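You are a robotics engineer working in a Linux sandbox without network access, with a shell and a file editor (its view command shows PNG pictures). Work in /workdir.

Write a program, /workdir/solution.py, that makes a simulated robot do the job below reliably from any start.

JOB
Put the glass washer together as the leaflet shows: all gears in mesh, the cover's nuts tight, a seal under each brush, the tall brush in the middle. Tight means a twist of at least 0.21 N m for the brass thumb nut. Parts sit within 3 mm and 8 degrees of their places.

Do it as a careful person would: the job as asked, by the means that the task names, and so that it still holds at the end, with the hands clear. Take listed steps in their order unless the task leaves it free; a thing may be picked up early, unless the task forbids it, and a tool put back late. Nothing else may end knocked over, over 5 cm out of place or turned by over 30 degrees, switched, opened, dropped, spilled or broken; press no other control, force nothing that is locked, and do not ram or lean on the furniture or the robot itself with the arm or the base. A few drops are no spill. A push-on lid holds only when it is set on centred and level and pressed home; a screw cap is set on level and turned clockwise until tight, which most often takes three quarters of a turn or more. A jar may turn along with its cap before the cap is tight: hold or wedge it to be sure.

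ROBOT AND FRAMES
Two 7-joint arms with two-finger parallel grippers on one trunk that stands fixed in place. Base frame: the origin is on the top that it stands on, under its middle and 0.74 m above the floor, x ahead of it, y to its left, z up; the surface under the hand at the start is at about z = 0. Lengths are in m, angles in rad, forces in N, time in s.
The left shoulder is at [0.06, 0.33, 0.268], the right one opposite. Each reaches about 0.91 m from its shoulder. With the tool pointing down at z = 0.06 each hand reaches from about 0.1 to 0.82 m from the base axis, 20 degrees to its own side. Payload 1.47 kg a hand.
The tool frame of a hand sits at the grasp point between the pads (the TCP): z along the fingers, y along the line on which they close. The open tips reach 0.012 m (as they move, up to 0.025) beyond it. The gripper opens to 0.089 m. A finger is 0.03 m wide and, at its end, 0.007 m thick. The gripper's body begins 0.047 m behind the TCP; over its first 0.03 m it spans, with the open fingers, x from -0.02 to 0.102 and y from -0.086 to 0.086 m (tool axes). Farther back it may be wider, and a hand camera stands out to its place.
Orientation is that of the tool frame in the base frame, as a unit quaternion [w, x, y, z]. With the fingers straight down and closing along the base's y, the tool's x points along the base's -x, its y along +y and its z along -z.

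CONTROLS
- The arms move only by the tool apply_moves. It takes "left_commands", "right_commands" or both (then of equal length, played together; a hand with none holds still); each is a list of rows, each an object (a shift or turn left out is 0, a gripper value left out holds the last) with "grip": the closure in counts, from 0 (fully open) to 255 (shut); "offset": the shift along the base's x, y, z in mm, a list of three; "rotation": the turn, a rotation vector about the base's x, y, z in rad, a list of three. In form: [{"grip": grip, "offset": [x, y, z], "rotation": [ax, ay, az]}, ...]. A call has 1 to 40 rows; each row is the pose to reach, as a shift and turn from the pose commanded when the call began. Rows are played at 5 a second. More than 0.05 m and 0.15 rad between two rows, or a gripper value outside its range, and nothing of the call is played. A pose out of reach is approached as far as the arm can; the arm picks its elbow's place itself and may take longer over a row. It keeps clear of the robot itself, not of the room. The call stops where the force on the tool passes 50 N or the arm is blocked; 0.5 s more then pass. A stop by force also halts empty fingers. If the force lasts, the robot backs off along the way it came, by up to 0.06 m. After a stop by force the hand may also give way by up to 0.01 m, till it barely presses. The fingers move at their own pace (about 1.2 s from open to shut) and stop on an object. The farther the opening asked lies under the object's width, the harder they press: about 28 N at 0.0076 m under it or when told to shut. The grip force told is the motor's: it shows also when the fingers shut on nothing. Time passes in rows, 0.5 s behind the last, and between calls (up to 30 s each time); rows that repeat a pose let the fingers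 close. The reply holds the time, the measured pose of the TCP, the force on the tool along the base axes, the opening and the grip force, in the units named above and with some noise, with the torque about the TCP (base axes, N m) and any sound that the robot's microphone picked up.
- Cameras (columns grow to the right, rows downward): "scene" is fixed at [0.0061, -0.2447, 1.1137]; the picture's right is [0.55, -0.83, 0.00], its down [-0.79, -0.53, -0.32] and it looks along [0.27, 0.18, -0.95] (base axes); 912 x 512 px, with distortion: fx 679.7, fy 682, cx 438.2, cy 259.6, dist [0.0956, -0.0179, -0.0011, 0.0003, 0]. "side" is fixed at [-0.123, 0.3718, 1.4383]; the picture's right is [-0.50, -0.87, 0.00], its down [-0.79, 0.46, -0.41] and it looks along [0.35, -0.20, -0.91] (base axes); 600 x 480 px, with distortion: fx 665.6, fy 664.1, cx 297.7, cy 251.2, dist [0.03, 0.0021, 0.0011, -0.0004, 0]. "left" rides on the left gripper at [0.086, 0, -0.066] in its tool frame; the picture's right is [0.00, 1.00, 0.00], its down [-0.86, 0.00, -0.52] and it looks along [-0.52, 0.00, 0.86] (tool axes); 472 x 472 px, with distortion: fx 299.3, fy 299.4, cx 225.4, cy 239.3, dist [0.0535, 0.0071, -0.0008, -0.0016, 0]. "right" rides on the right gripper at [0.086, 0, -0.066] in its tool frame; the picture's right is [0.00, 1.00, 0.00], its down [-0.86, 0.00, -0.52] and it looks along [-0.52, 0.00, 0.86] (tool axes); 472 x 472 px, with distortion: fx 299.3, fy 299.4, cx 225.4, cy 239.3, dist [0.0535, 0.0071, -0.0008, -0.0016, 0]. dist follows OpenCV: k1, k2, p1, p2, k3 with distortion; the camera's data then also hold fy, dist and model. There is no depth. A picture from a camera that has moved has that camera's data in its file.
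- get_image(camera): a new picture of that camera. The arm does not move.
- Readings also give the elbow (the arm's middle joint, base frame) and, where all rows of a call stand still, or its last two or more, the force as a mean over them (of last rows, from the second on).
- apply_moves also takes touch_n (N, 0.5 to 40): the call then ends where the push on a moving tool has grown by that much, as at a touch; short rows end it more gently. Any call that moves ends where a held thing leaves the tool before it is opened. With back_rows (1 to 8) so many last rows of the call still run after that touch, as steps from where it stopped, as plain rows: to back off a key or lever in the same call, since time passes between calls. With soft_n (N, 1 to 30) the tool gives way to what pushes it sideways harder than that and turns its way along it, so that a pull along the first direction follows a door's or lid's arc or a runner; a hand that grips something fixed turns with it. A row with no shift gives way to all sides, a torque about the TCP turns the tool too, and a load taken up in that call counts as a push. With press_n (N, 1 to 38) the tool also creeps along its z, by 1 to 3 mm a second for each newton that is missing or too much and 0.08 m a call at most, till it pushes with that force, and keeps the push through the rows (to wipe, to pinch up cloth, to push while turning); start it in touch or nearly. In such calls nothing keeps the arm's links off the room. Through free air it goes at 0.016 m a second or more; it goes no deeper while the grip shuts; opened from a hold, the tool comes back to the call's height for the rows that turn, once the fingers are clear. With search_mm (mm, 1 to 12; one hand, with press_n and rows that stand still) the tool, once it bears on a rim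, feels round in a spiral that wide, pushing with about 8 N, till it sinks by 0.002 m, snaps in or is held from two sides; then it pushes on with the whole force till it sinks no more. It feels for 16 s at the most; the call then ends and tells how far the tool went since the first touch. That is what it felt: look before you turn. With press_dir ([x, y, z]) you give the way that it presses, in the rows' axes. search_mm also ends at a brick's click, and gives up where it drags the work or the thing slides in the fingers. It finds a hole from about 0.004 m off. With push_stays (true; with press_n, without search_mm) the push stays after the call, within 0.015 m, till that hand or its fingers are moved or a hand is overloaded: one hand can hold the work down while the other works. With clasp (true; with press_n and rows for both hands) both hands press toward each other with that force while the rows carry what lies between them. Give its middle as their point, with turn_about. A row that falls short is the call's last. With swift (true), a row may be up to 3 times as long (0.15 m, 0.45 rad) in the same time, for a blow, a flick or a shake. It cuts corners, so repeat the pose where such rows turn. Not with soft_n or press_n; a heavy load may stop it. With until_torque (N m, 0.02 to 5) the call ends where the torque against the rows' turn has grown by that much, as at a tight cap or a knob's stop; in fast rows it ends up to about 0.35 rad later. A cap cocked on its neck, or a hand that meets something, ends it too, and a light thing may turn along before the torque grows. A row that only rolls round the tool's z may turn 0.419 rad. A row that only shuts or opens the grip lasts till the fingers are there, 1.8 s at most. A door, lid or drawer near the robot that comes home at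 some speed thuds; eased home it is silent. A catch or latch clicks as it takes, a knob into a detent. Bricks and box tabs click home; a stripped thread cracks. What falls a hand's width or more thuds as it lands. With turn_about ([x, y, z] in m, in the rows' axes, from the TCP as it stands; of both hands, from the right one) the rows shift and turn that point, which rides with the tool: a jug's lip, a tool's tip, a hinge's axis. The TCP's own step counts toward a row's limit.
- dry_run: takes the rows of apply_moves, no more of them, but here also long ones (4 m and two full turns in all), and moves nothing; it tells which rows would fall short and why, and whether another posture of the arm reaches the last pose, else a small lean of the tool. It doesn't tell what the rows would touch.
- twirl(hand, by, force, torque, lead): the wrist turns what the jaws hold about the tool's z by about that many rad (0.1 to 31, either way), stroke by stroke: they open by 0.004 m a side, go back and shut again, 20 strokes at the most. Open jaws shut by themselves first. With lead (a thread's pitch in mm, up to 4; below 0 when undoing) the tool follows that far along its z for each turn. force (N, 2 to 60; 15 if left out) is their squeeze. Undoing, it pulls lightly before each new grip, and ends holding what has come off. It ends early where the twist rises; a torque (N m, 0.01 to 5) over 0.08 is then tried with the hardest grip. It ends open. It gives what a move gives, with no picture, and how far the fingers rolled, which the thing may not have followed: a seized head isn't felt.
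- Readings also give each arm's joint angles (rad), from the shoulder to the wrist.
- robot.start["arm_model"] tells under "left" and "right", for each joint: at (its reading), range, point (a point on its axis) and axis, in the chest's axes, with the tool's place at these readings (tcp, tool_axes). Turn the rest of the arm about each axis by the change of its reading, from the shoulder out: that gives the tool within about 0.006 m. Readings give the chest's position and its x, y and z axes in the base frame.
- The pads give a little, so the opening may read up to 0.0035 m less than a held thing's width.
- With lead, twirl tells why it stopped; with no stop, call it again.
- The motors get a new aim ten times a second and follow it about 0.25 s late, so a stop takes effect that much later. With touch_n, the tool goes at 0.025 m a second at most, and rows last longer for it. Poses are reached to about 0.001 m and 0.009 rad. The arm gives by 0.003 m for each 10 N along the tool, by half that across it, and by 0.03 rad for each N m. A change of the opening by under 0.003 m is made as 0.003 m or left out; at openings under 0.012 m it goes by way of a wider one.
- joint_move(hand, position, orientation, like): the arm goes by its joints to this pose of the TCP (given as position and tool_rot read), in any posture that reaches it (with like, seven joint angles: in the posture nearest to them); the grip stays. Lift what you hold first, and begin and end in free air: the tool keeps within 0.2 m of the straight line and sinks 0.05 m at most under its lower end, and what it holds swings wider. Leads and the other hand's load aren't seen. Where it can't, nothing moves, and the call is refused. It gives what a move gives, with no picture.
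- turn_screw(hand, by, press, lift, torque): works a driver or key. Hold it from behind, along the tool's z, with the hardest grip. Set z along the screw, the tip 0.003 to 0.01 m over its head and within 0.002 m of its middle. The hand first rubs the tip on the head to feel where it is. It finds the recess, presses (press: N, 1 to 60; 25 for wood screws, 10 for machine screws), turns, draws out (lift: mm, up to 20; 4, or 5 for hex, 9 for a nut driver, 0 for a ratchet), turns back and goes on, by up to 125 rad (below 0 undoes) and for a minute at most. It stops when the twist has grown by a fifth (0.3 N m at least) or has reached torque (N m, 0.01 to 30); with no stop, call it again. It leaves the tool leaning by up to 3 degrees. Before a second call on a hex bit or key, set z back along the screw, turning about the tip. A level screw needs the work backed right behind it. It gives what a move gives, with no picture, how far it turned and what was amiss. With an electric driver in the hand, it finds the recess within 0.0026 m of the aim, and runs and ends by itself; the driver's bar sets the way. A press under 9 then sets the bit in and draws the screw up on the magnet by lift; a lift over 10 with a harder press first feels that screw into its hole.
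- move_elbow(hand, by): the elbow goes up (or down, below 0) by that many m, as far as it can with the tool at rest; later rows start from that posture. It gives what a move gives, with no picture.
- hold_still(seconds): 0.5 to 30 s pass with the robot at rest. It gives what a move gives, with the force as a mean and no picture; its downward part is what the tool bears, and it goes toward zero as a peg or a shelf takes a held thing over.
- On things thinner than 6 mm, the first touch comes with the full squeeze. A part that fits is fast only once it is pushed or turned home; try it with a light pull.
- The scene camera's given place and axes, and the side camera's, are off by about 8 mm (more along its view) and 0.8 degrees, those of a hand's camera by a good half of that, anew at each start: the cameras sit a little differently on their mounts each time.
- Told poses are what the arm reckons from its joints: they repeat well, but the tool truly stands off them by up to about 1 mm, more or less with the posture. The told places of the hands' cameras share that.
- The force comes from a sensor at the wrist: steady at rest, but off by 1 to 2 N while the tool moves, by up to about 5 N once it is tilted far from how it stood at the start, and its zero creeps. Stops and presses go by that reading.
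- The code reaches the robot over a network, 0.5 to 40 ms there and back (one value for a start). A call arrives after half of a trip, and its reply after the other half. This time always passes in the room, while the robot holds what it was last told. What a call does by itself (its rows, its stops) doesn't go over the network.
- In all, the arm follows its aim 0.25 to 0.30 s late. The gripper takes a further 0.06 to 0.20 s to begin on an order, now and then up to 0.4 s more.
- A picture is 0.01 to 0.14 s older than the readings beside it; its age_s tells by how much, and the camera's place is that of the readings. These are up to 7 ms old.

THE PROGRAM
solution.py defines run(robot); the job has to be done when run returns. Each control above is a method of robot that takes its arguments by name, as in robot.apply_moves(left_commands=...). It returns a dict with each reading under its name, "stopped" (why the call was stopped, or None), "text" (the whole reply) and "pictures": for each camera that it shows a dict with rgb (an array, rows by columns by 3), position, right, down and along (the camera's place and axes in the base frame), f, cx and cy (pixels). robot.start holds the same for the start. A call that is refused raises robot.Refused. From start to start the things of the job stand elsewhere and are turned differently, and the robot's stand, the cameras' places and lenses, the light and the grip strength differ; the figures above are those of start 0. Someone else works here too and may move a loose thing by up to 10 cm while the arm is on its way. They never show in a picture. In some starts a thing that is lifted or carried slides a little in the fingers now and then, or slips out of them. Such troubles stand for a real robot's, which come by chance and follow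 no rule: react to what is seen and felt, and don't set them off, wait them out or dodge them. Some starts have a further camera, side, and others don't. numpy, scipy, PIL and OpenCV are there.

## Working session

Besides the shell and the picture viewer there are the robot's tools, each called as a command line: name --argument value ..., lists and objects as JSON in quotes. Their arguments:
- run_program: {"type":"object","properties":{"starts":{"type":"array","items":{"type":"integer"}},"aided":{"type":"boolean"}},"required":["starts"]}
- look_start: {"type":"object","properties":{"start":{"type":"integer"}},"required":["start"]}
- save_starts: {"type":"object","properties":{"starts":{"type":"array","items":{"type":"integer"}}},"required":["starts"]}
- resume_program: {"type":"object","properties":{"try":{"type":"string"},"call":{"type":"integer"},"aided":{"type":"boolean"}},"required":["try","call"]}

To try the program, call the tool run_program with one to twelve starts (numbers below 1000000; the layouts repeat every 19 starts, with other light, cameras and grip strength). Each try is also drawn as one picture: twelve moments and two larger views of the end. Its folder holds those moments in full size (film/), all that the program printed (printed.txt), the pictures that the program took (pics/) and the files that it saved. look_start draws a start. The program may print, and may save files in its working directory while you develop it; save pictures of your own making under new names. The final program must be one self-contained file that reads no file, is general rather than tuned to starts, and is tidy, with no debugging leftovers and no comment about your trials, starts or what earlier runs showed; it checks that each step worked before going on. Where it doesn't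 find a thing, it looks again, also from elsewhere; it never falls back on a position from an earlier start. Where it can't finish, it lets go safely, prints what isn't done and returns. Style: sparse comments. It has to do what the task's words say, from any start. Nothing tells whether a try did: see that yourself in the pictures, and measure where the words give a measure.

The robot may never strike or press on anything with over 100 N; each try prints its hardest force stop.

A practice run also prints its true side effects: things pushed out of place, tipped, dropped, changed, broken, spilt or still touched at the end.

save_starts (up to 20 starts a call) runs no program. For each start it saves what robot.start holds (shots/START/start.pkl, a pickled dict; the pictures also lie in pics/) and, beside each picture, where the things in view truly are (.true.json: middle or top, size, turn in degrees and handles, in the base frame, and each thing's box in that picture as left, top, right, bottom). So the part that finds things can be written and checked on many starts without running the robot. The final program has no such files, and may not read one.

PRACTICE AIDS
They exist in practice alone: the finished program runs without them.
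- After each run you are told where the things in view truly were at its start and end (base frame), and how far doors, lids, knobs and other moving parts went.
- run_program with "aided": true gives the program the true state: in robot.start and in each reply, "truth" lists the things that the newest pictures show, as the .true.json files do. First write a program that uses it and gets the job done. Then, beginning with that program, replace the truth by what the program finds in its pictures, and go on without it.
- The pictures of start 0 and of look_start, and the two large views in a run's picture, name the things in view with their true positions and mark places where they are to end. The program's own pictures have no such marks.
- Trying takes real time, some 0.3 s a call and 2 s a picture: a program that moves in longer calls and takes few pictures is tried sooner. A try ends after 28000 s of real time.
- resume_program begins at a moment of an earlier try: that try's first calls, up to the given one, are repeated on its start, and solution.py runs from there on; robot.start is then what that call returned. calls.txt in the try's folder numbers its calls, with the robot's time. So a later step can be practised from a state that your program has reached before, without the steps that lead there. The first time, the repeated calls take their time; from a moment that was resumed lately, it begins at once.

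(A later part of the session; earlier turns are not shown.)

```bash
cd /workdir; ls; wc -l src/*.py
```

```text
dev
pics
runs
shots
solution.py
src
src_v1
src_v2
start0
  244 src/a_shapes.py
  240 src/b_vision.py
  140 src/c_find.py
   58 src/d_bench.py
  235 src/e_arm.py
  465 src/f_job.py
   43 src/z_debug.py
 1425 total
```

```bash
cd /workdir; cat src/f_job.py
```

```text
# ---------------------------------------------------------------- the job

TIGHT = 0.25          # N m, a fifth more than is asked
FLAT, FORK = 8, 16.5  # openings that cover a shaft's tip, and that straddle it
HEADINGS = np.arange(-180, 180, 5)


@dataclass(eq=False)
class Seat:
    """A place on the base, with the heights that a part's underside passes on its way there."""
    kind: Kind
    spot: tuple
    hover: float
    entry: float
    rest: float
    home: float
    guide: Kind = None
    part: Part = None

    @property
    def pose(self):
        return upright(*self.spot, self.home)


def leaflet(base):
    """The seats in the order of assembly."""
    deck, boss = RIM + PLATE, RIM + BOSS
    corners = sorted((p for p in PINS if any(p)), key=lambda p: carry(base.pose, (*p, 0))[1])
    low, high = deck + SEAL.height, boss + SEAL.height
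    return ([Seat(PINION, DRIVE_PIN, 105, DRIVE_PIN_TOP, FLOOR, FLOOR)]
            + [Seat(GEAR, p, 110, PIN_TOP, FLOOR, FLOOR) for p in PINS]
            + [Seat(COVER, (0, 0), 155, SHAFT_TOP, RIM, RIM)]
            + [Seat(NUT, p, 115, STUD_TOP, STUD_TOP - 8.5, deck + 1.3, STUD) for p in STUDS]
            + [Seat(SEAL, p, 165, SHAFT_TOP, SHAFT_TOP - 1.5, deck if any(p) else boss, SHAFT) for p in PINS]
            + [Seat(SHORT_BRUSH, p, 170, SHAFT_TOP, low, low, SHAFT) for p in corners]
            + [Seat(TALL_BRUSH, (0, 0), low + SHORT_BRUSH.height + 15, SHAFT_TOP, high, high, SHAFT)])


def grasp_pose(kind, pose, heading, lean):
    tool, slant = tool_pose((0, 0, 0), heading, lean), np.sin(np.radians(lean))
    tip = fingertip(kind.width)
    on_axis = tool[:3, :3] @ (-14 * slant, 0, tip - min(kind.height - kind.hold, 30) / 2)
    tool[:3, 3] = pose[:3, 3] + (-on_axis[0], -on_axis[1], kind.hold + 14 * abs(slant) - tip * tool[2, 2])
    return tool


class Job:
    def __init__(self, robot):
        self.bench = Bench()
        self.arms = [Arm(robot, name, self.bench) for name in ('left', 'right')]
        self.busy = None
        self.to_do = []

    def run(self):
        for step, arm in product((self.duck, self.park), self.arms):
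            self.persist(step, arm)
        self.persist(self.get_bearings)
        self.to_do = leaflet(self.bench.base)
        while self.to_do:
            self.persist(self.fit, self.to_do[0])
            self.to_do.pop(0)

    def persist(self, step, *arguments):
        for attempt in range(7):
            try:
                if attempt and self.to_do:
                    self.recover()
                return step(*arguments)
            except Trouble as trouble:
                print(f'Setback: {trouble}')
        raise Trouble('too many setbacks')

    def fit(self, seat):
        if not seat.part:
            self.put_on(seat)
        if seat.kind is NUT:
            self.tighten(seat)
        if seat.kind is SEAL:
            self.push_home(seat)

    # ---- getting about

    def duck(self, arm):
        """Takes the hand down from under the shelf, and the elbow in."""
        goal = spun(arm.aim, -10 * arm.side * arm.joints[6])
        goal[:3, 3] = np.clip(goal[:3, 3], (330, -370, 215), (430, 370, 215))
        free = np.arange(7) != 2
        arm.swing(arm.solve(arm.joints[None] * np.where(free, 1, .5), goal[None], 12, free)[0][0], goal)

    def park(self, arm):
        y = max(330, arm.side * self.bench.base.position[1] + 340) if self.bench.base else 330
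        arm.travel(tool_pose((390, arm.side * min(y, self.bench.extent(arm.side) - 130), 230), 0))

    def use(self, arm):
        if self.busy not in (None, arm):
            self.park(self.busy)
        self.busy = arm
        return arm

    def nearer_arm(self, position):
        return self.arms[int(position[1] < 0)]

    def easiest(self, arm, tools, discs, rise=0, without=None):
        """The cheapest of some tool poses: its cost and index."""
        tools = np.array(tools)
        costs = self.bench.crowding(tools, discs, 7, without)
        short = [group[costs[group].argmin()] for group in np.array_split(np.arange(len(tools)), min(len(tools), 12))]
        costs = costs[short] + arm.postures(tools[short], [rise])[1]
        return costs.min(), short[costs.argmin()]

    # ---- looking

    def overview(self, y, x=360, lean=25):
        arm = self.use(self.nearer_arm((x, y)))
        arm.travel(tool_pose((x, y, 275 + lean), 0, lean), WIDE)
        view = arm.look()
        if arm.mount is MOUNT:
            view.mount = arm.mount = calibrate([view])[0]
        return view

    def get_bearings(self):
        bench, stations = self.bench, (320, 110, -320, -110)
        views = [self.overview(y) for y in stations]
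        bench.trays = find_trays(views)
        found = find(BASE, views, [], bench.support, 1)
        found = found or find(BASE, [self.overview(y, 440) for y in stations], [], bench.support, 1)
        if not found:
            raise Trouble('the base is not in sight')
        bench.base = found[0]
        close_views = [view for arm in self.arms[::-1] for view in self.circle_base(self.use(arm))]
        for view in views:
            view.mount = self.nearer_arm(view.tool[:3, 3]).mount
        self.survey(views + close_views)
        covers = [part for part in bench.loose if part.kind is COVER]
        if not covers:
            raise Trouble('the cover is not in sight')
        bench.mark_leaflet(covers[0])

    def circle_base(self, arm):
        base, views = self.bench.base, []
        for turned, lean, gap in ((130, 0, WIDE), (45, 20, 70), (-45, 20, 50), (-130, 0, 30)):
            heading = azimuth(base.position - arm.shoulder) + turned
            arm.travel(tool_pose(base.position + 220 * UP - 15 * toward(heading), heading, lean), gap)
            views.append(arm.look())
            base.pose, share = measure(views[-1], base, [], 8)
            if share < .5:
                raise Trouble('the base is not where it was')
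        ends = carry(base.pose, np.multiply((*DRIVE_PIN, DRIVE_PIN_TOP), [(1, 1, 1), (-1, -1, 1)]))
        glints = sum(sample(cv2.dilate(cv2.morphologyEx(view.channels['glint'], cv2.MORPH_TOPHAT, np.ones((15, 15))),
                                       np.ones((7, 7))), view.project(ends)) for view in views)
        base.pose = spun(base.pose, 180 * glints.argmax())
        arm.mount, base.pose = calibrate(views, base)
        for view in views:
            view.mount = arm.mount
        return views

    def take_stock(self, views):
        """Strikes off the loose parts that are gone, and looks for those that are missing."""
        bench = self.bench
        for part in list(bench.loose):
            others = [other for other in bench.parts() if other is not part]
            _, share, shown = sighting(part, views[-1:], [views[-1].layers(others)], others, 4)
            if shown > .9 and share < .45:
                bench.loose.remove(part)
        for kind in LOOSE_KINDS:
            if bench.missing(kind):
                bench.loose += find(kind, views, bench.parts(), bench.support, bench.missing(kind))

    def survey(self, views=(), near=None):
        """Looks from more and more places, till all parts are found."""
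        bench, views = self.bench, list(views)
        across = np.linspace(bench.extent(1) - 190, 190 - bench.extent(-1), 6)
        stations = [(y, x, lean) for x, lean in ((290, 0), (360, 25), (470, 25)) for y in across]
        if near is not None:
            stations.sort(key=lambda s: np.hypot(s[0] - near[1], s[1] + 4 * s[2] - 90 - near[0]))
        if views:
            self.take_stock(views)
        for station in stations:
            if views and not any(map(bench.missing, LOOSE_KINDS)):
                break
            views.append(self.overview(*station))
            self.take_stock(views[-3:])

    def sight_seat(self, view, seat, load):
        """Where a seat is now."""
        bench = self.bench
        others = bench.assembly() + bench.loose + [Part(load.kind, view.tool @ load.pose)]
        if seat.guide:
            guide = Part(seat.guide, bench.base.pose @ upright(*seat.spot))
            pose, share = measure(view, guide, [p for p in others if p.kind is not GEAR or apart(p.pose, guide.pose) > 9], 3)
            if share > .5:
                return at_height(pose, seat.home)
        elif seat.kind is not COVER:
            pose, share = measure(view, bench.base, others, 1.5)
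            if share < .5:
                raise Trouble('the base is not where it was')
            return pose @ seat.pose
        return bench.base.pose @ seat.pose

    # ---- handling

    def plan_grasp(self, arm, part, seat):
        """The cost, heading and lean of the best way to take a part to a seat."""
        kind, plans = part.kind, []
        discs, goal = hand_discs(kind.opening), self.bench.base.pose @ seat.pose
        headings = azimuth(part.pose[:, 0]) + {PINION: HEADINGS[::9] + 22.5, COVER: HEADINGS[::18]}.get(kind, HEADINGS)
        for lean in (0, -15, 15, -30, 30, 40):
            penalty = abs(lean) / (8 if kind.height > 50 else 1)
            if plans and min(plans)[0] < penalty + 2:
                break
            there, best = self.easiest(arm, [grasp_pose(kind, part.pose, h, lean) for h in headings], discs,
                                       seat.hover, part)
            here, _ = self.easiest(arm, [grasp_pose(kind, goal, h, lean) for h in HEADINGS],
                                   hand_discs(kind.width + 8), seat.hover - seat.home)
            plans.append((there + here + penalty, headings[best] - azimuth(part.pose[:, 0]), lean))
        return min(plans)

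    def choose(self, seat):
        parts = sorted((part for part in self.bench.loose if part.kind is seat.kind), key=lambda p: p.position[1])
        options = []
        for across, part in product((1, -1), parts):
            if all(cost > (8 if across > 0 else 35) for cost, *_ in options):
                arm = self.nearer_arm(across * part.position)
                options.append((*self.plan_grasp(arm, part, seat), arm, part))
        if not options:
            raise Trouble(f'no {seat.kind.name} is in sight')
        cost, *choice = min(options, key=lambda option: option[0])
        if cost > 50:
            raise Trouble(f'no {seat.kind.name} is within reach')
        return choice

    def take(self, seat):
        bench, kind = self.bench, seat.kind
        turned, lean, arm, part = self.choose(seat)

        def grasp():
            return grasp_pose(kind, part.pose, azimuth(part.pose[:, 0]) + turned, lean)

        above = kind.height - kind.hold + 30
        self.use(arm).travel(raised(grasp(), above), kind.opening, above)
        view = arm.look()
        part.pose, share = max((measure(view, part, bench.parts(), slack) for slack in (6, 18)), key=lambda m: m[1])
        bench.loose.remove(part)
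        if share < .5:
            raise Trouble(f'the {kind.name} is not where it was seen')
        arm.settle(raised(grasp(), above - 5), (0, 0, 20))
        if arm.lower(grasp()[2, 3], 5, 5) > grasp()[2, 3] + 2.5:
            raise Trouble(f'the fingers met something at the {kind.name}')
        if kind not in (SHORT_BRUSH, TALL_BRUSH):
            bench.vacated.append(part.pose)
        self.lift(arm, part)
        return arm

    def lift(self, arm, part):
        for gap in (20, 17) if part.kind is SEAL else (0,):
            if arm.squeeze < 1.2:
                arm.grip(gap)
        if abs(arm.gap - part.kind.width) > 7.5 or arm.squeeze < 1.2:
            raise Trouble(f'the fingers missed the {part.kind.name}')
        arm.load = Part(part.kind, inverse(arm.pose) @ part.pose)
        arm.load.pose[1, 3] = 0
        arm.rise(45, step=10)

    def check_load(self, arm, view):
        load = arm.load
        lever = max(length(load.position) - 15, load.kind.radius)
        pose, share = measure_held(view, load, 3, (0, 6, 3000 / lever), (.05, 9, 3))
        for slide in np.arange(3, load.kind.height - load.kind.hold, 7):
            if share < .8:
                other = measure_held(view, load, slide, (5, 6, 8000 / lever), (3, 15, 200))
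                pose, share = other if other[1] > share + .12 else (pose, share)
        if share < .5:
            raise Trouble(f'the {load.kind.name} is not in the hand as it should be')
        load.pose = pose

    def insert(self, arm, seat):
        """Brings the load down on its pin, stud or shaft till it rests; gives its pose at home."""
        kind, place = seat.kind, self.bench.base.pose @ seat.pose

        def goal(spin, z):
            return at_height(spun(place, spin), z) @ inverse(arm.load.pose)

        def press():
            beyond = 0 if kind is SEAL else 7  # a seal would tip between the pads
            return arm.lower(goal(spin, seat.rest - beyond)[2, 3], 11) - goal(spin, 0)[2, 3]

        spins = (0, 180) if kind is COVER else HEADINGS
        spin = spins[self.easiest(arm, [goal(s, seat.home) for s in spins], hand_discs(arm.gap + 8),
                                  seat.hover - seat.home)[1]]
        arm.travel(goal(spin, seat.hover), dip=seat.hover - seat.home)
        for _ in range(3):
            view = arm.look()
            self.check_load(arm, view)
            place = self.sight_seat(view, seat, arm.load)
            arm.settle(goal(spin, seat.entry + 7), arm.load.position)
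            z = press()
            if z > seat.entry - 4.5 and kind is not SEAL:
                arm.feel_for_hole()
                z = press()
            for wiggle in (7, -14):
                if kind is GEAR and seat.rest + 6 < z < seat.rest + 18:
                    arm.line(spun(raised(arm.aim, 2), wiggle))
                    z = press()
            if seat.rest - 4 < z < seat.rest + kind.play:
                return spun(place, spin)
            arm.rise(seat.hover - z, step=10)
        raise Trouble(f'the {kind.name} does not go on')

    def put_on(self, seat):
        arm, kind = self.take(seat), seat.kind
        place = self.insert(arm, seat)
        arm.load = None
        arm.grip(kind.width + 8)
        seat.part = Part(kind, inverse(self.bench.base.pose) @ place)
        self.bench.fitted.append(seat.part)
        arm.rise(max(kind.height, seat.entry - seat.rest + 7) - kind.hold + 10, step=15)

    def reach_over(self, seat, gap):
        """Brings a hand over a nut or seal; gives the height at which its fingertips would have that home."""
        arm, top = self.busy, seat.kind.height + fingertip(gap)
        over = at_height(self.bench.base.pose @ seat.part.pose, seat.entry + top + 3)
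        if apart(arm.aim, over) < 4 and arm.aim[2, 2] < -.997 and arm.aim[2, 3] > seat.rest + top:
            arm.settle(tool_pose(over[:3, 3], heading_of(arm.aim)), (0, 0, 20))
        else:
            tools = [tool_pose(over[:3, 3], heading) for heading in HEADINGS]
            lows = [at_height(tool, seat.home + top) for tool in tools]
            _, best, arm = min(((*self.easiest(one, lows, hand_discs(36), 60), one) for one in self.arms),
                               key=lambda option: option[0] - 3 * (option[2] is self.busy))
            self.use(arm).travel(tools[best], dip=seat.entry - seat.home)
        arm.grip(gap)
        return arm, seat.home + top

    def strike_off(self, seat):
        self.bench.fitted.remove(seat.part)
        seat.part = None

    def check_height(self, seat, excess):
        if excess < -3:
            self.strike_off(seat)
            raise Trouble(f'the {seat.kind.name} is not on its seat')
        return excess

    def push_home(self, seat):
        """Presses a seal level and flush with the shaft's tip, then slides it down with forked fingers."""
        arm, home = self.reach_over(seat, FLAT)
        over, at_rest, flush = arm.aim, arm.wrench, seat.entry + fingertip(FLAT)
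        for force in range(14, 39, 6):
            arm.bear_down(flush + 1, force, 3, at_rest)
            if arm.pose[2, 3] > flush + 5:  # a cocked seal comes level when its top is drawn toward the high side
                arm.line(frame(2 * toward(azimuth((arm.wrench - at_rest)[3:]) + 90)) @ arm.aim)
        stuck = arm.pose[2, 3] > flush + 5
        arm.line(over, 10)
        if stuck:
            self.strike_off(seat)
            arm.grip(SEAL.opening)
            arm.lower(flush - 3, 5)
            self.lift(arm, Part(SEAL, upright(*over[:2, 3], seat.entry - 5)))
            raise Trouble('the seal is cocked')
        arm.grip(FORK)
        arm.bear_down(home - 4, 36, 10, at_rest)
        excess = arm.pose[2, 3] - home
        arm.line(over, 15)
        if self.check_height(seat, excess) > 1.5:
            raise Trouble('the seal does not go home')

    def stroke(self, arm, lowest):
        """How far the hand may roll to either side of where it is."""
        ends = []
        for way in (1, -1):
            joints, costs = arm.joints[None], []
            for angle in range(0, 131, 10):
                tool = spun(arm.aim, way * angle)
                joints = arm.solve(joints, tool[None], 2)[0]
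                costs.append(arm.strain(joints)[0] + self.bench.crowding(at_height(tool, lowest)[None], hand_discs(36), 5)[0])
            ends.append(way * 10 * (np.cumprod(np.array(costs) < costs[0] + 3).sum() - 1))
        return ends

    def screw_down(self, arm, lowest):
        """Turns the nut between the fingers clockwise, stroke by stroke; tells whether it got tight."""
        def roll(by, sink=0, **options):
            shares = np.linspace(0, 1, int(abs(by) / 22) + 2)[1:]
            return arm.follow([raised(spun(arm.aim, by * s), -sink * s) for s in shares], **options)

        middle = heading_of(arm.aim)
        first, last = self.stroke(arm, lowest)
        for _ in range(25):
            roll(first - wrap(heading_of(arm.aim) - middle))
            at_rest = arm.wrench[5]
            arm.grip(0)
            if abs(arm.gap - NUT.width) > 3.5:
                raise Trouble('the fingers missed the nut')
            if roll(last - first, min(THREAD * (first - last) / 360, arm.aim[2, 3] - lowest), until_torque=.15):
                for _ in range(15):
                    stopped = roll(-3, until_torque=max(TIGHT + .05 + at_rest - arm.wrench[5], .08))
                    if stopped or arm.wrench[5] - at_rest > TIGHT:
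                        return True
            arm.grip(NUT.width + 8)
        return False

    def feel_nut(self, seat):
        """How far above home a nut is."""
        arm, home = self.reach_over(seat, FORK)
        excess = arm.lower(home - 5, 4, 5) - home
        arm.rise(4)
        return self.check_height(seat, excess)

    def tighten(self, seat):
        excess = self.feel_nut(seat)
        arm, lowest = self.busy, seat.home + NUT.hold + fingertip(NUT.width)
        arm.grip(NUT.width + 8)
        arm.lower(lowest + excess, 5, 5)
        tight = self.screw_down(arm, lowest)
        arm.grip(NUT.width + 8)
        arm.rise(25, step=15)
        if self.feel_nut(seat) > 1.5 or not tight:
            raise Trouble('the nut does not get tight')
        arm.rise(16)

    # ---- setbacks

    def set_down(self, arm):
        """Stands the load where another part stood before."""
        bench, load = self.bench, arm.load
        discs = arm.discs()
        places = sorted(bench.vacated, key=lambda at: bench.crowding(
            raised(at, 15)[None], np.array([(0, 0, 0, load.kind.radius)]), 30)[0] + apart(at, arm.pose) / 100)
        spins = (0, 180) if load.kind is COVER else HEADINGS
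        tools = [spun(places[0], spin) @ inverse(load.pose) for spin in spins]
        tool = tools[self.easiest(arm, tools, discs, 40)[1]]
        arm.travel(raised(tool, 40), dip=40)
        arm.lower(tool[2, 3] - 10, 5)
        bench.loose.append(Part(load.kind, tool @ load.pose))

    def let_go(self):
        arm = self.busy
        if arm.load and arm.gap > 5 and arm.squeeze > .8:
            self.set_down(arm)
        arm.load = None
        if arm.squeeze > .8:
            arm.grip(min(arm.gap + 10, WIDE))
        arm.rise(np.clip(210 - arm.aim[2, 3], 15, 110), step=20)

    def recover(self):
        near = self.busy.pose[:3, 3]
        self.let_go()
        self.survey(near=near)

    def stand_clear(self):
        if self.busy:
            self.let_go()
            self.park(self.busy)


def run(robot):
    job = Job(robot)
    try:
        job.run()
    except Trouble:
        print('Not done:', ', '.join(seat.kind.name for seat in job.to_do) or 'any of the assembly')
    try:
        job.stand_clear()
    except Trouble as trouble:
        print(f'The hands are not clear: {trouble}')
```

```bash
cd /workdir; cat src/e_arm.py src/d_bench.py
```

```text
# ---------------------------------------------------------------- the arms

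WIDE = 88.9


class Arm:
    def __init__(self, robot, name, bench):
        self.robot, self.name, self.bench = robot, name, bench
        self.side = 1 if name == 'left' else -1
        model = {key: np.array(value) for key, value in robot.start['arm_model'][name].items()}
        chest = frame(1000 * np.array(robot.start['chest position']), np.array(robot.start['chest axes']).T)
        self.axes = model['axis'] @ chest[:3, :3].T
        self.pivots = carry(chest, 1000 * model['point'])
        self.home = chest @ frame(1000 * model['tcp'], model['tool_axes'].T)
        self.home_joints, self.limits = model['at'], model['range'].T
        self.shoulder = self.pivots[0]
        self.mount = MOUNT
        self.load = None  # posed in the tool frame
        self.read(robot.start)
        self.aim = self.pose

    def read(self, reply):
        def value(key):
            return np.array(reply[f'{self.name}_{key}'])

        self.pose = frame(1000 * value('position'), Rotation.from_quat(np.roll(value('tool_rot'), -1)).as_matrix())
        self.gap, self.joints = 1000 * float(value('finger_gap')), value('joint angles')
        self.wrench, self.squeeze = np.r_[value('contact_force'), value('ft_torque')], value('grip_force')

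    def chain(self, joints):
        """Tool poses, joint axes and pivots for rows of joint angles."""
        link, axes, pivots = np.tile(np.eye(4), (len(joints), 1, 1)), [], []
        for axis, pivot, angles in zip(self.axes, self.pivots, (joints - self.home_joints).T):
            axes.append(link[:, :3, :3] @ axis)
            pivots.append(link[:, :3, :3] @ pivot + link[:, :3, 3])
            link[:, :3, :3] = link[:, :3, :3] @ Rotation.from_rotvec(np.outer(angles, axis)).as_matrix()
            link[:, :3, 3] = pivots[-1] - link[:, :3, :3] @ pivot
        return link @ self.home, np.stack(axes, 1), np.stack(pivots, 1)

    def solve(self, joints, goals, rounds, free=1):
        """Follows the goals with the least change of the joints; also gives what is left and the last Jacobian."""
        for _ in range(rounds):
            tools, axes, pivots = self.chain(joints)
            turns = Rotation.from_matrix(goals[:, :3, :3] @ tools[:, :3, :3].transpose(0, 2, 1)).as_rotvec()
            error = np.c_[(goals - tools)[:, :3, 3] / 300, turns]
            slopes = np.dstack([np.cross(axes, tools[:, None, :3, 3] - pivots) / 300, axes]).transpose(0, 2, 1) * free
            back = slopes.transpose(0, 2, 1)
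            step = (back @ np.linalg.solve(slopes @ back + 1e-4 * np.eye(6), error[..., None]))[..., 0]
            joints = joints + step / np.maximum(abs(step).max(1, keepdims=True) / .3, 1)
        return joints, 300 * length(error), slopes

    def strain(self, joints):
        """A cost for each posture, for leaving the room, stretching or nearing a joint's end."""
        tools, axes, pivots = self.chain(joints)
        elbow, wrist = pivots[:, 3], pivots[:, 5]
        forearm = axes[:, 4] * np.sign(((elbow - wrist) * axes[:, 4]).sum(1, keepdims=True))
        balls = [(elbow - 55 * axes[:, 3], 58), (elbow + 15 * axes[:, 3], 58),
                 *[(wrist + d * forearm, r) for d, r in ((0, 55), (60, 64), (120, 74), (180, 76), (240, 70))],
                 *[(tools[:, :3] @ (x, 0, z, 1), r) for x, z, r in ((0, -235, 45), (0, -60, 90), (90, -66, 25))]]
        extents, cost = (self.bench.extent(1), self.bench.extent(-1)), 0
        for centre, radius in balls:
            x, y, z = centre.T
            ahead, above = x - NICHE_FRONT, z - NICHE_HEIGHT
            shelf = np.maximum(np.minimum(ahead, above), 0) - np.hypot(np.minimum(ahead, 0), np.minimum(above, 0))
            other_arm = 105 - np.hypot(x - self.shoulder[0], y + self.shoulder[1])
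            cost = np.maximum(cost, radius + np.max([shelf, other_arm, y - extents[0], -y - extents[1]], 0))
        beyond = np.maximum(self.limits[0] - joints, joints - self.limits[1]).max(1)
        return cost + 200 * np.maximum(beyond + .15, 0) + 20 * np.maximum(1 - joints[:, 3], 0)

    def postures(self, goals, rises=()):
        """For each tool pose, the best way to hold the elbow for it and for rises from it, and its cost."""
        way = np.sign(self.axes[0, 2])
        outward = azimuth((goals[:, :3, 3] - 250 * goals[:, :3, 2] - self.shoulder).T)
        joints = np.tile([0, -.2, 0, 2.2, 0, 1.2, 0], (len(goals), 1))
        joints[:, 0] = way * np.radians(outward)
        joints[:, 6] = -way * np.radians(wrap(azimuth(goals[:, :3, 1].T) + 90 - outward))
        joints, _, _ = self.solve(joints, goals, 12, np.arange(7) != 2)
        count, goals, joints = len(goals), np.tile(goals, (2, 1, 1)), np.tile(joints, (2, 1))
        swing, options = np.outer(np.repeat([1, -1], count), np.eye(7)[2]), []
        for step in range(13):
            joints, miss, slopes = self.solve(joints, goals, 3)
            reached = [(joints, miss)] + [self.solve(joints, raised(goals, rise), 4)[:2] for rise in rises]
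            cost = np.max([self.strain(angles) + np.maximum(short - 1, 0) for angles, short in reached], 0)
            options += [np.c_[cost + .4 * step, joints].reshape(2, count, 8)]
            idle = np.linalg.svd(slopes)[2][:, -1]
            swing = idle * np.where((idle * swing).sum(1, keepdims=True) < 0, -1, 1)
            joints = joints + .22 * swing
        options = np.vstack(options)
        best = options[options[..., 0].argmin(0), np.arange(count)]
        return best[:, 1:], best[:, 0] + best[:, 7] ** 2 / 3

    def discs(self):
        discs = hand_discs(self.gap)
        if self.load:
            ends = carry(self.load.pose, [(0, 0, 0), (0, 0, self.load.kind.height)])
            discs = np.vstack([discs, np.c_[ends, [self.load.kind.radius] * 2]])
        return discs

    def route(self, goal, dip):
        """Postures to swing through: from above where the tool is to above the goal."""
        def hazard(stops):
            joints = np.vstack([np.linspace(a, b, 22) for a, b in zip(stops, stops[1:])])
            tools = self.chain(joints)[0]
            costs = self.strain(joints) + 2 * self.bench.crowding(tools, self.discs(), 14)
            return costs.max() - min(costs[0], present) + costs.mean() / 2 + tools[:, 2, 3].mean() / 60 + len(stops)

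        present = self.strain(self.joints[None])[0]
        ends = np.vstack([self.joints, self.postures(goal[None], (-dip, np.clip(240 - goal[2, 3], 0, 80)))[0]])
        heights = range(70, 390, 20)
        lifts = np.array([at_height(end, max(z, end[2, 3])) for z in heights for end in (self.pose, goal)])
        routes = list(self.solve(np.tile(ends, (len(heights), 1)), lifts, 7)[0].reshape(-1, 2, 7))
        best = min(routes, key=hazard)
        if hazard(best) > 10:
            middles = self.chain(np.mean(routes, 1))[0]
            detours = [(stops, at_height(frame((x, 0, 0)) @ middle, max(z, 200, goal[2, 3])))
                       for stops, middle, z in zip(routes, middles, heights) for x in (-120, -60, 0, 90)]
            vias = self.postures(np.array([pose for _, pose in detours]))[0]
            best = min([best] + [np.insert(stops, 1, via, 0) for (stops, _), via in zip(detours, vias)], key=hazard)
        return best, hazard(best)

    def command(self, control, **arguments):
        """Runs a control; tells why it stopped early, if it did."""
        try:
            reply = getattr(self.robot, control)(**arguments)
        except self.robot.Refused as refusal:
            raise Refusal(f'the {self.name} arm refused a move: {refusal}') from None
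        self.read(reply)
        stopped = reply['stopped'] or ''
        if stopped:
            self.aim = self.pose
        if 'blocked' in stopped or 'its limit' in stopped:
            raise Trouble(stopped)
        if self.load and self.gap < self.load.kind.width - 9:
            raise Trouble(f'the {self.load.kind.name} slipped out of the hand')
        return stopped

    def follow(self, poses, gap=None, **options):
        """Plays poses as rows; tells whether they ended at a touch."""
        rows = [{'offset': (pose - self.aim)[:3, 3].tolist(), 'rotation': turn_between(self.aim, pose).tolist()}
                for pose in poses]
        if gap is not None:
            rows[0]['grip'] = float(np.clip(255 * (1 - gap / WIDE), 0, 255))
        stopped = self.command('apply_moves', **{f'{self.name}_commands': rows}, **options)
        if 'left the tool' in stopped:  # also told when a light hold merely eases
            nearest = np.argmin([length((pose - self.pose)[:3, 3]) + 50 * length(turn_between(self.pose, pose))
                                 for pose in poses])
            return self.follow(poses[nearest:], gap, **options)
        if not stopped:
            self.aim = poses[-1]
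        return bool(stopped)

    def line(self, goal, step=35, **options):
        shift, swing = (goal - self.aim)[:3, 3], turn_between(self.aim, goal)
        count = min(int(max(length(shift) / step, length(swing) / .14)) + 1, 40)
        return self.follow([nudged(self.aim, np.r_[shift, 1000 * swing] * k / count) for k in range(1, count + 1)],
                           **options)

    def rise(self, by, **options):
        self.line(raised(self.aim, by), **options)

    def lower(self, z, force, step=3):
        """Goes straight down to a height or a touch; gives the height reached."""
        start = self.aim
        if self.line(at_height(start, z), step, touch_n=force):
            self.aim = at_height(start, self.pose[2, 3])
        return self.pose[2, 3]

    def bear_down(self, z, force, step, at_rest):
        """Pushes down step by step to a height or a force, giving way sideways."""
        for _ in range(30):
            push = (self.wrench - at_rest)[:3]
            if self.pose[2, 3] < z or push[2] > force:
                return
            self.line(frame(push * (.25, .25, 0) - min(.3 * (force + 6 - push[2]), step) * UP) @ self.aim, 3)

    def feel_for_hole(self):
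        self.follow([self.aim] * 2, press_n=8, press_dir=[0, 0, -1], search_mm=4)
        self.aim = self.pose

    def grip(self, gap):
        self.follow([self.aim], gap)

    def swing(self, joints, goal, splits=2):
        try:
            stopped = self.command('joint_move', hand=self.name, position=(goal[:3, 3] / 1000).tolist(),
                                   orientation=np.roll(Rotation.from_matrix(goal[:3, :3]).as_quat(), 1).tolist(),
                                   like=joints.tolist())
        except Refusal as refusal:
            stopped = str(refusal)
        if stopped and not splits:
            raise Trouble(stopped)
        if stopped:
            halfway = (self.joints + joints) / 2
            self.swing(halfway, self.chain(halfway[None])[0][0], splits - 1)
            self.swing(joints, goal, splits - 1)
        self.aim = goal if length((goal - self.pose)[:3, 3]) < 3 else self.pose

    def climb(self, z):
        """Goes straight up, turning the camera away from the other arm if that is in the way."""
        for turned in (0, -40 * np.sign(heading_of(self.aim))):
            self.line(spun(at_height(self.aim, z), turned))
            if self.pose[2, 3] > z - 6:
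                return
            self.aim = self.pose
        raise Trouble(f'the {self.name} hand cannot rise')

    def travel(self, goal, gap=None, dip=0):
        """Goes to a pose, in a posture from which the tool can sink by the dip."""
        stops, hazard = self.route(goal, dip)
        if hazard > 60:
            raise Trouble(f'the {self.name} arm has no clear way')
        tools = self.chain(stops)[0]
        tools[-1] = at_height(goal, max(tools[-1, 2, 3] - 1, goal[2, 3]))
        if tools[0, 2, 3] > self.pose[2, 3] + 3:
            self.climb(tools[0, 2, 3])
        for joints, tool in zip(stops[1:], tools[1:]):
            self.swing(joints, tool)
        if length((goal - self.aim)[:3, 3]) > .5 or (gap is not None and abs(gap - self.gap) > 3):
            self.line(goal, gap=gap)

    def settle(self, goal, point):
        """Goes to a pose nearby, and trims the aim till a point that rides with the tool is where it should be."""
        self.line(goal, 15)
        for _ in range(2):
            error = (carry(goal, point) - carry(self.pose, point)) * (1, 1, 0)
            if length(error) < .75:
                break
            self.line(frame(error) @ self.aim)

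    def look(self):
        self.command('hold_still', seconds=.5)
        picture = self.robot.get_image(camera=self.name)['pictures'][self.name]
        return View(picture, self.pose[:3, 3], self.gap, self.mount)


# ---------------------------------------------------------------- the bench

NICHE_WIDTH, NICHE_FRONT, NICHE_HEIGHT = 490, 303, 607  # room that the arms may count on, before they see more
TRUNK = [block(30, 80, half=(55, 0)), block(25, 600), block(56, 330, (60, 330)), block(56, 330, (60, -330))]


class Bench:
    """What is known to stand where."""

    def __init__(self):
        self.base = None
        self.loose = []
        self.fitted = []  # posed in the frame of the base
        self.trays = []
        self.furniture = []
        self.vacated = []

    def mark_leaflet(self, cover):
        """The leaflet leans back from just behind the cover's tray, with the wall behind it."""
        steps = [block(0, top, (215 + top / 2.2, 0), (120, 270)) for top in range(60, 361, 60)]
        self.furniture = [(upright(*cover.position[:2]), steps + [block(0, 600, (500, 0), (190, 1500))])]

    def assembly(self):
        return [Part(part.kind, self.base.pose @ part.pose) for part in self.fitted]

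    def parts(self):
        return ([self.base] if self.base else []) + self.assembly() + self.loose

    def missing(self, kind):
        return kind.count - sum(part.kind is kind for part in self.fitted + self.loose)

    def support(self, pose):
        on_tray = any((abs(carry(inverse(at), pose[:3, 3]))[:2] < half).all() for at, half in self.trays)
        return TRAY_TOP if on_tray else 0

    def extent(self, side):
        """How far to the left (1) or right (-1) there is room."""
        edges = [side * carry(at, box((-w, w), (-h, h), [0]))[:, 1] for at, (w, h) in self.trays]
        return max([NICHE_WIDTH] + [edge.max() + 170 for edge in edges])

    def crowding(self, tools, discs, margin, without=None):
        """A cost for each tool pose, for coming near known things or low over unknown ground."""
        groups = [(at, [block(0, -99, half=half), *rim(half[0] - 4, half[1] - 4, 4, 14)]) for at, half in self.trays]
        groups += [(p.pose, p.kind.blocks if p is not without else [block(p.kind.radius, -99)]) for p in self.parts()]
        groups += [(upright(0, 0), TRUNK)]
        points = tools[:, None, :3, 3] + discs[:, :3] @ tools[:, :3, :3].transpose(0, 2, 1)
        cost, outside = np.zeros(len(tools)), np.inf
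        for index, (pose, blocks) in enumerate(groups + self.furniture):
            local = carry(inverse(pose), points)
            for x, y, w, h, radius, top in blocks:
                beside = length(np.maximum(abs(local[..., :2] - (x, y)) - (w, h), 0)) - radius
                outside = np.minimum(outside, beside) if index < len(groups) else outside
                clearance = np.maximum(beside - discs[:, 3], local[..., 2] - top).min(1)
                cost += np.maximum(1 - clearance / margin, 0) ** 2 * 10
        unknown = np.interp(outside + np.minimum(discs[:, 3], 26), (15, 35, 70, 300), (-99, 120, 135, 170))
        return cost + np.maximum(unknown - points[..., 2], 0).max(1) / 8
```

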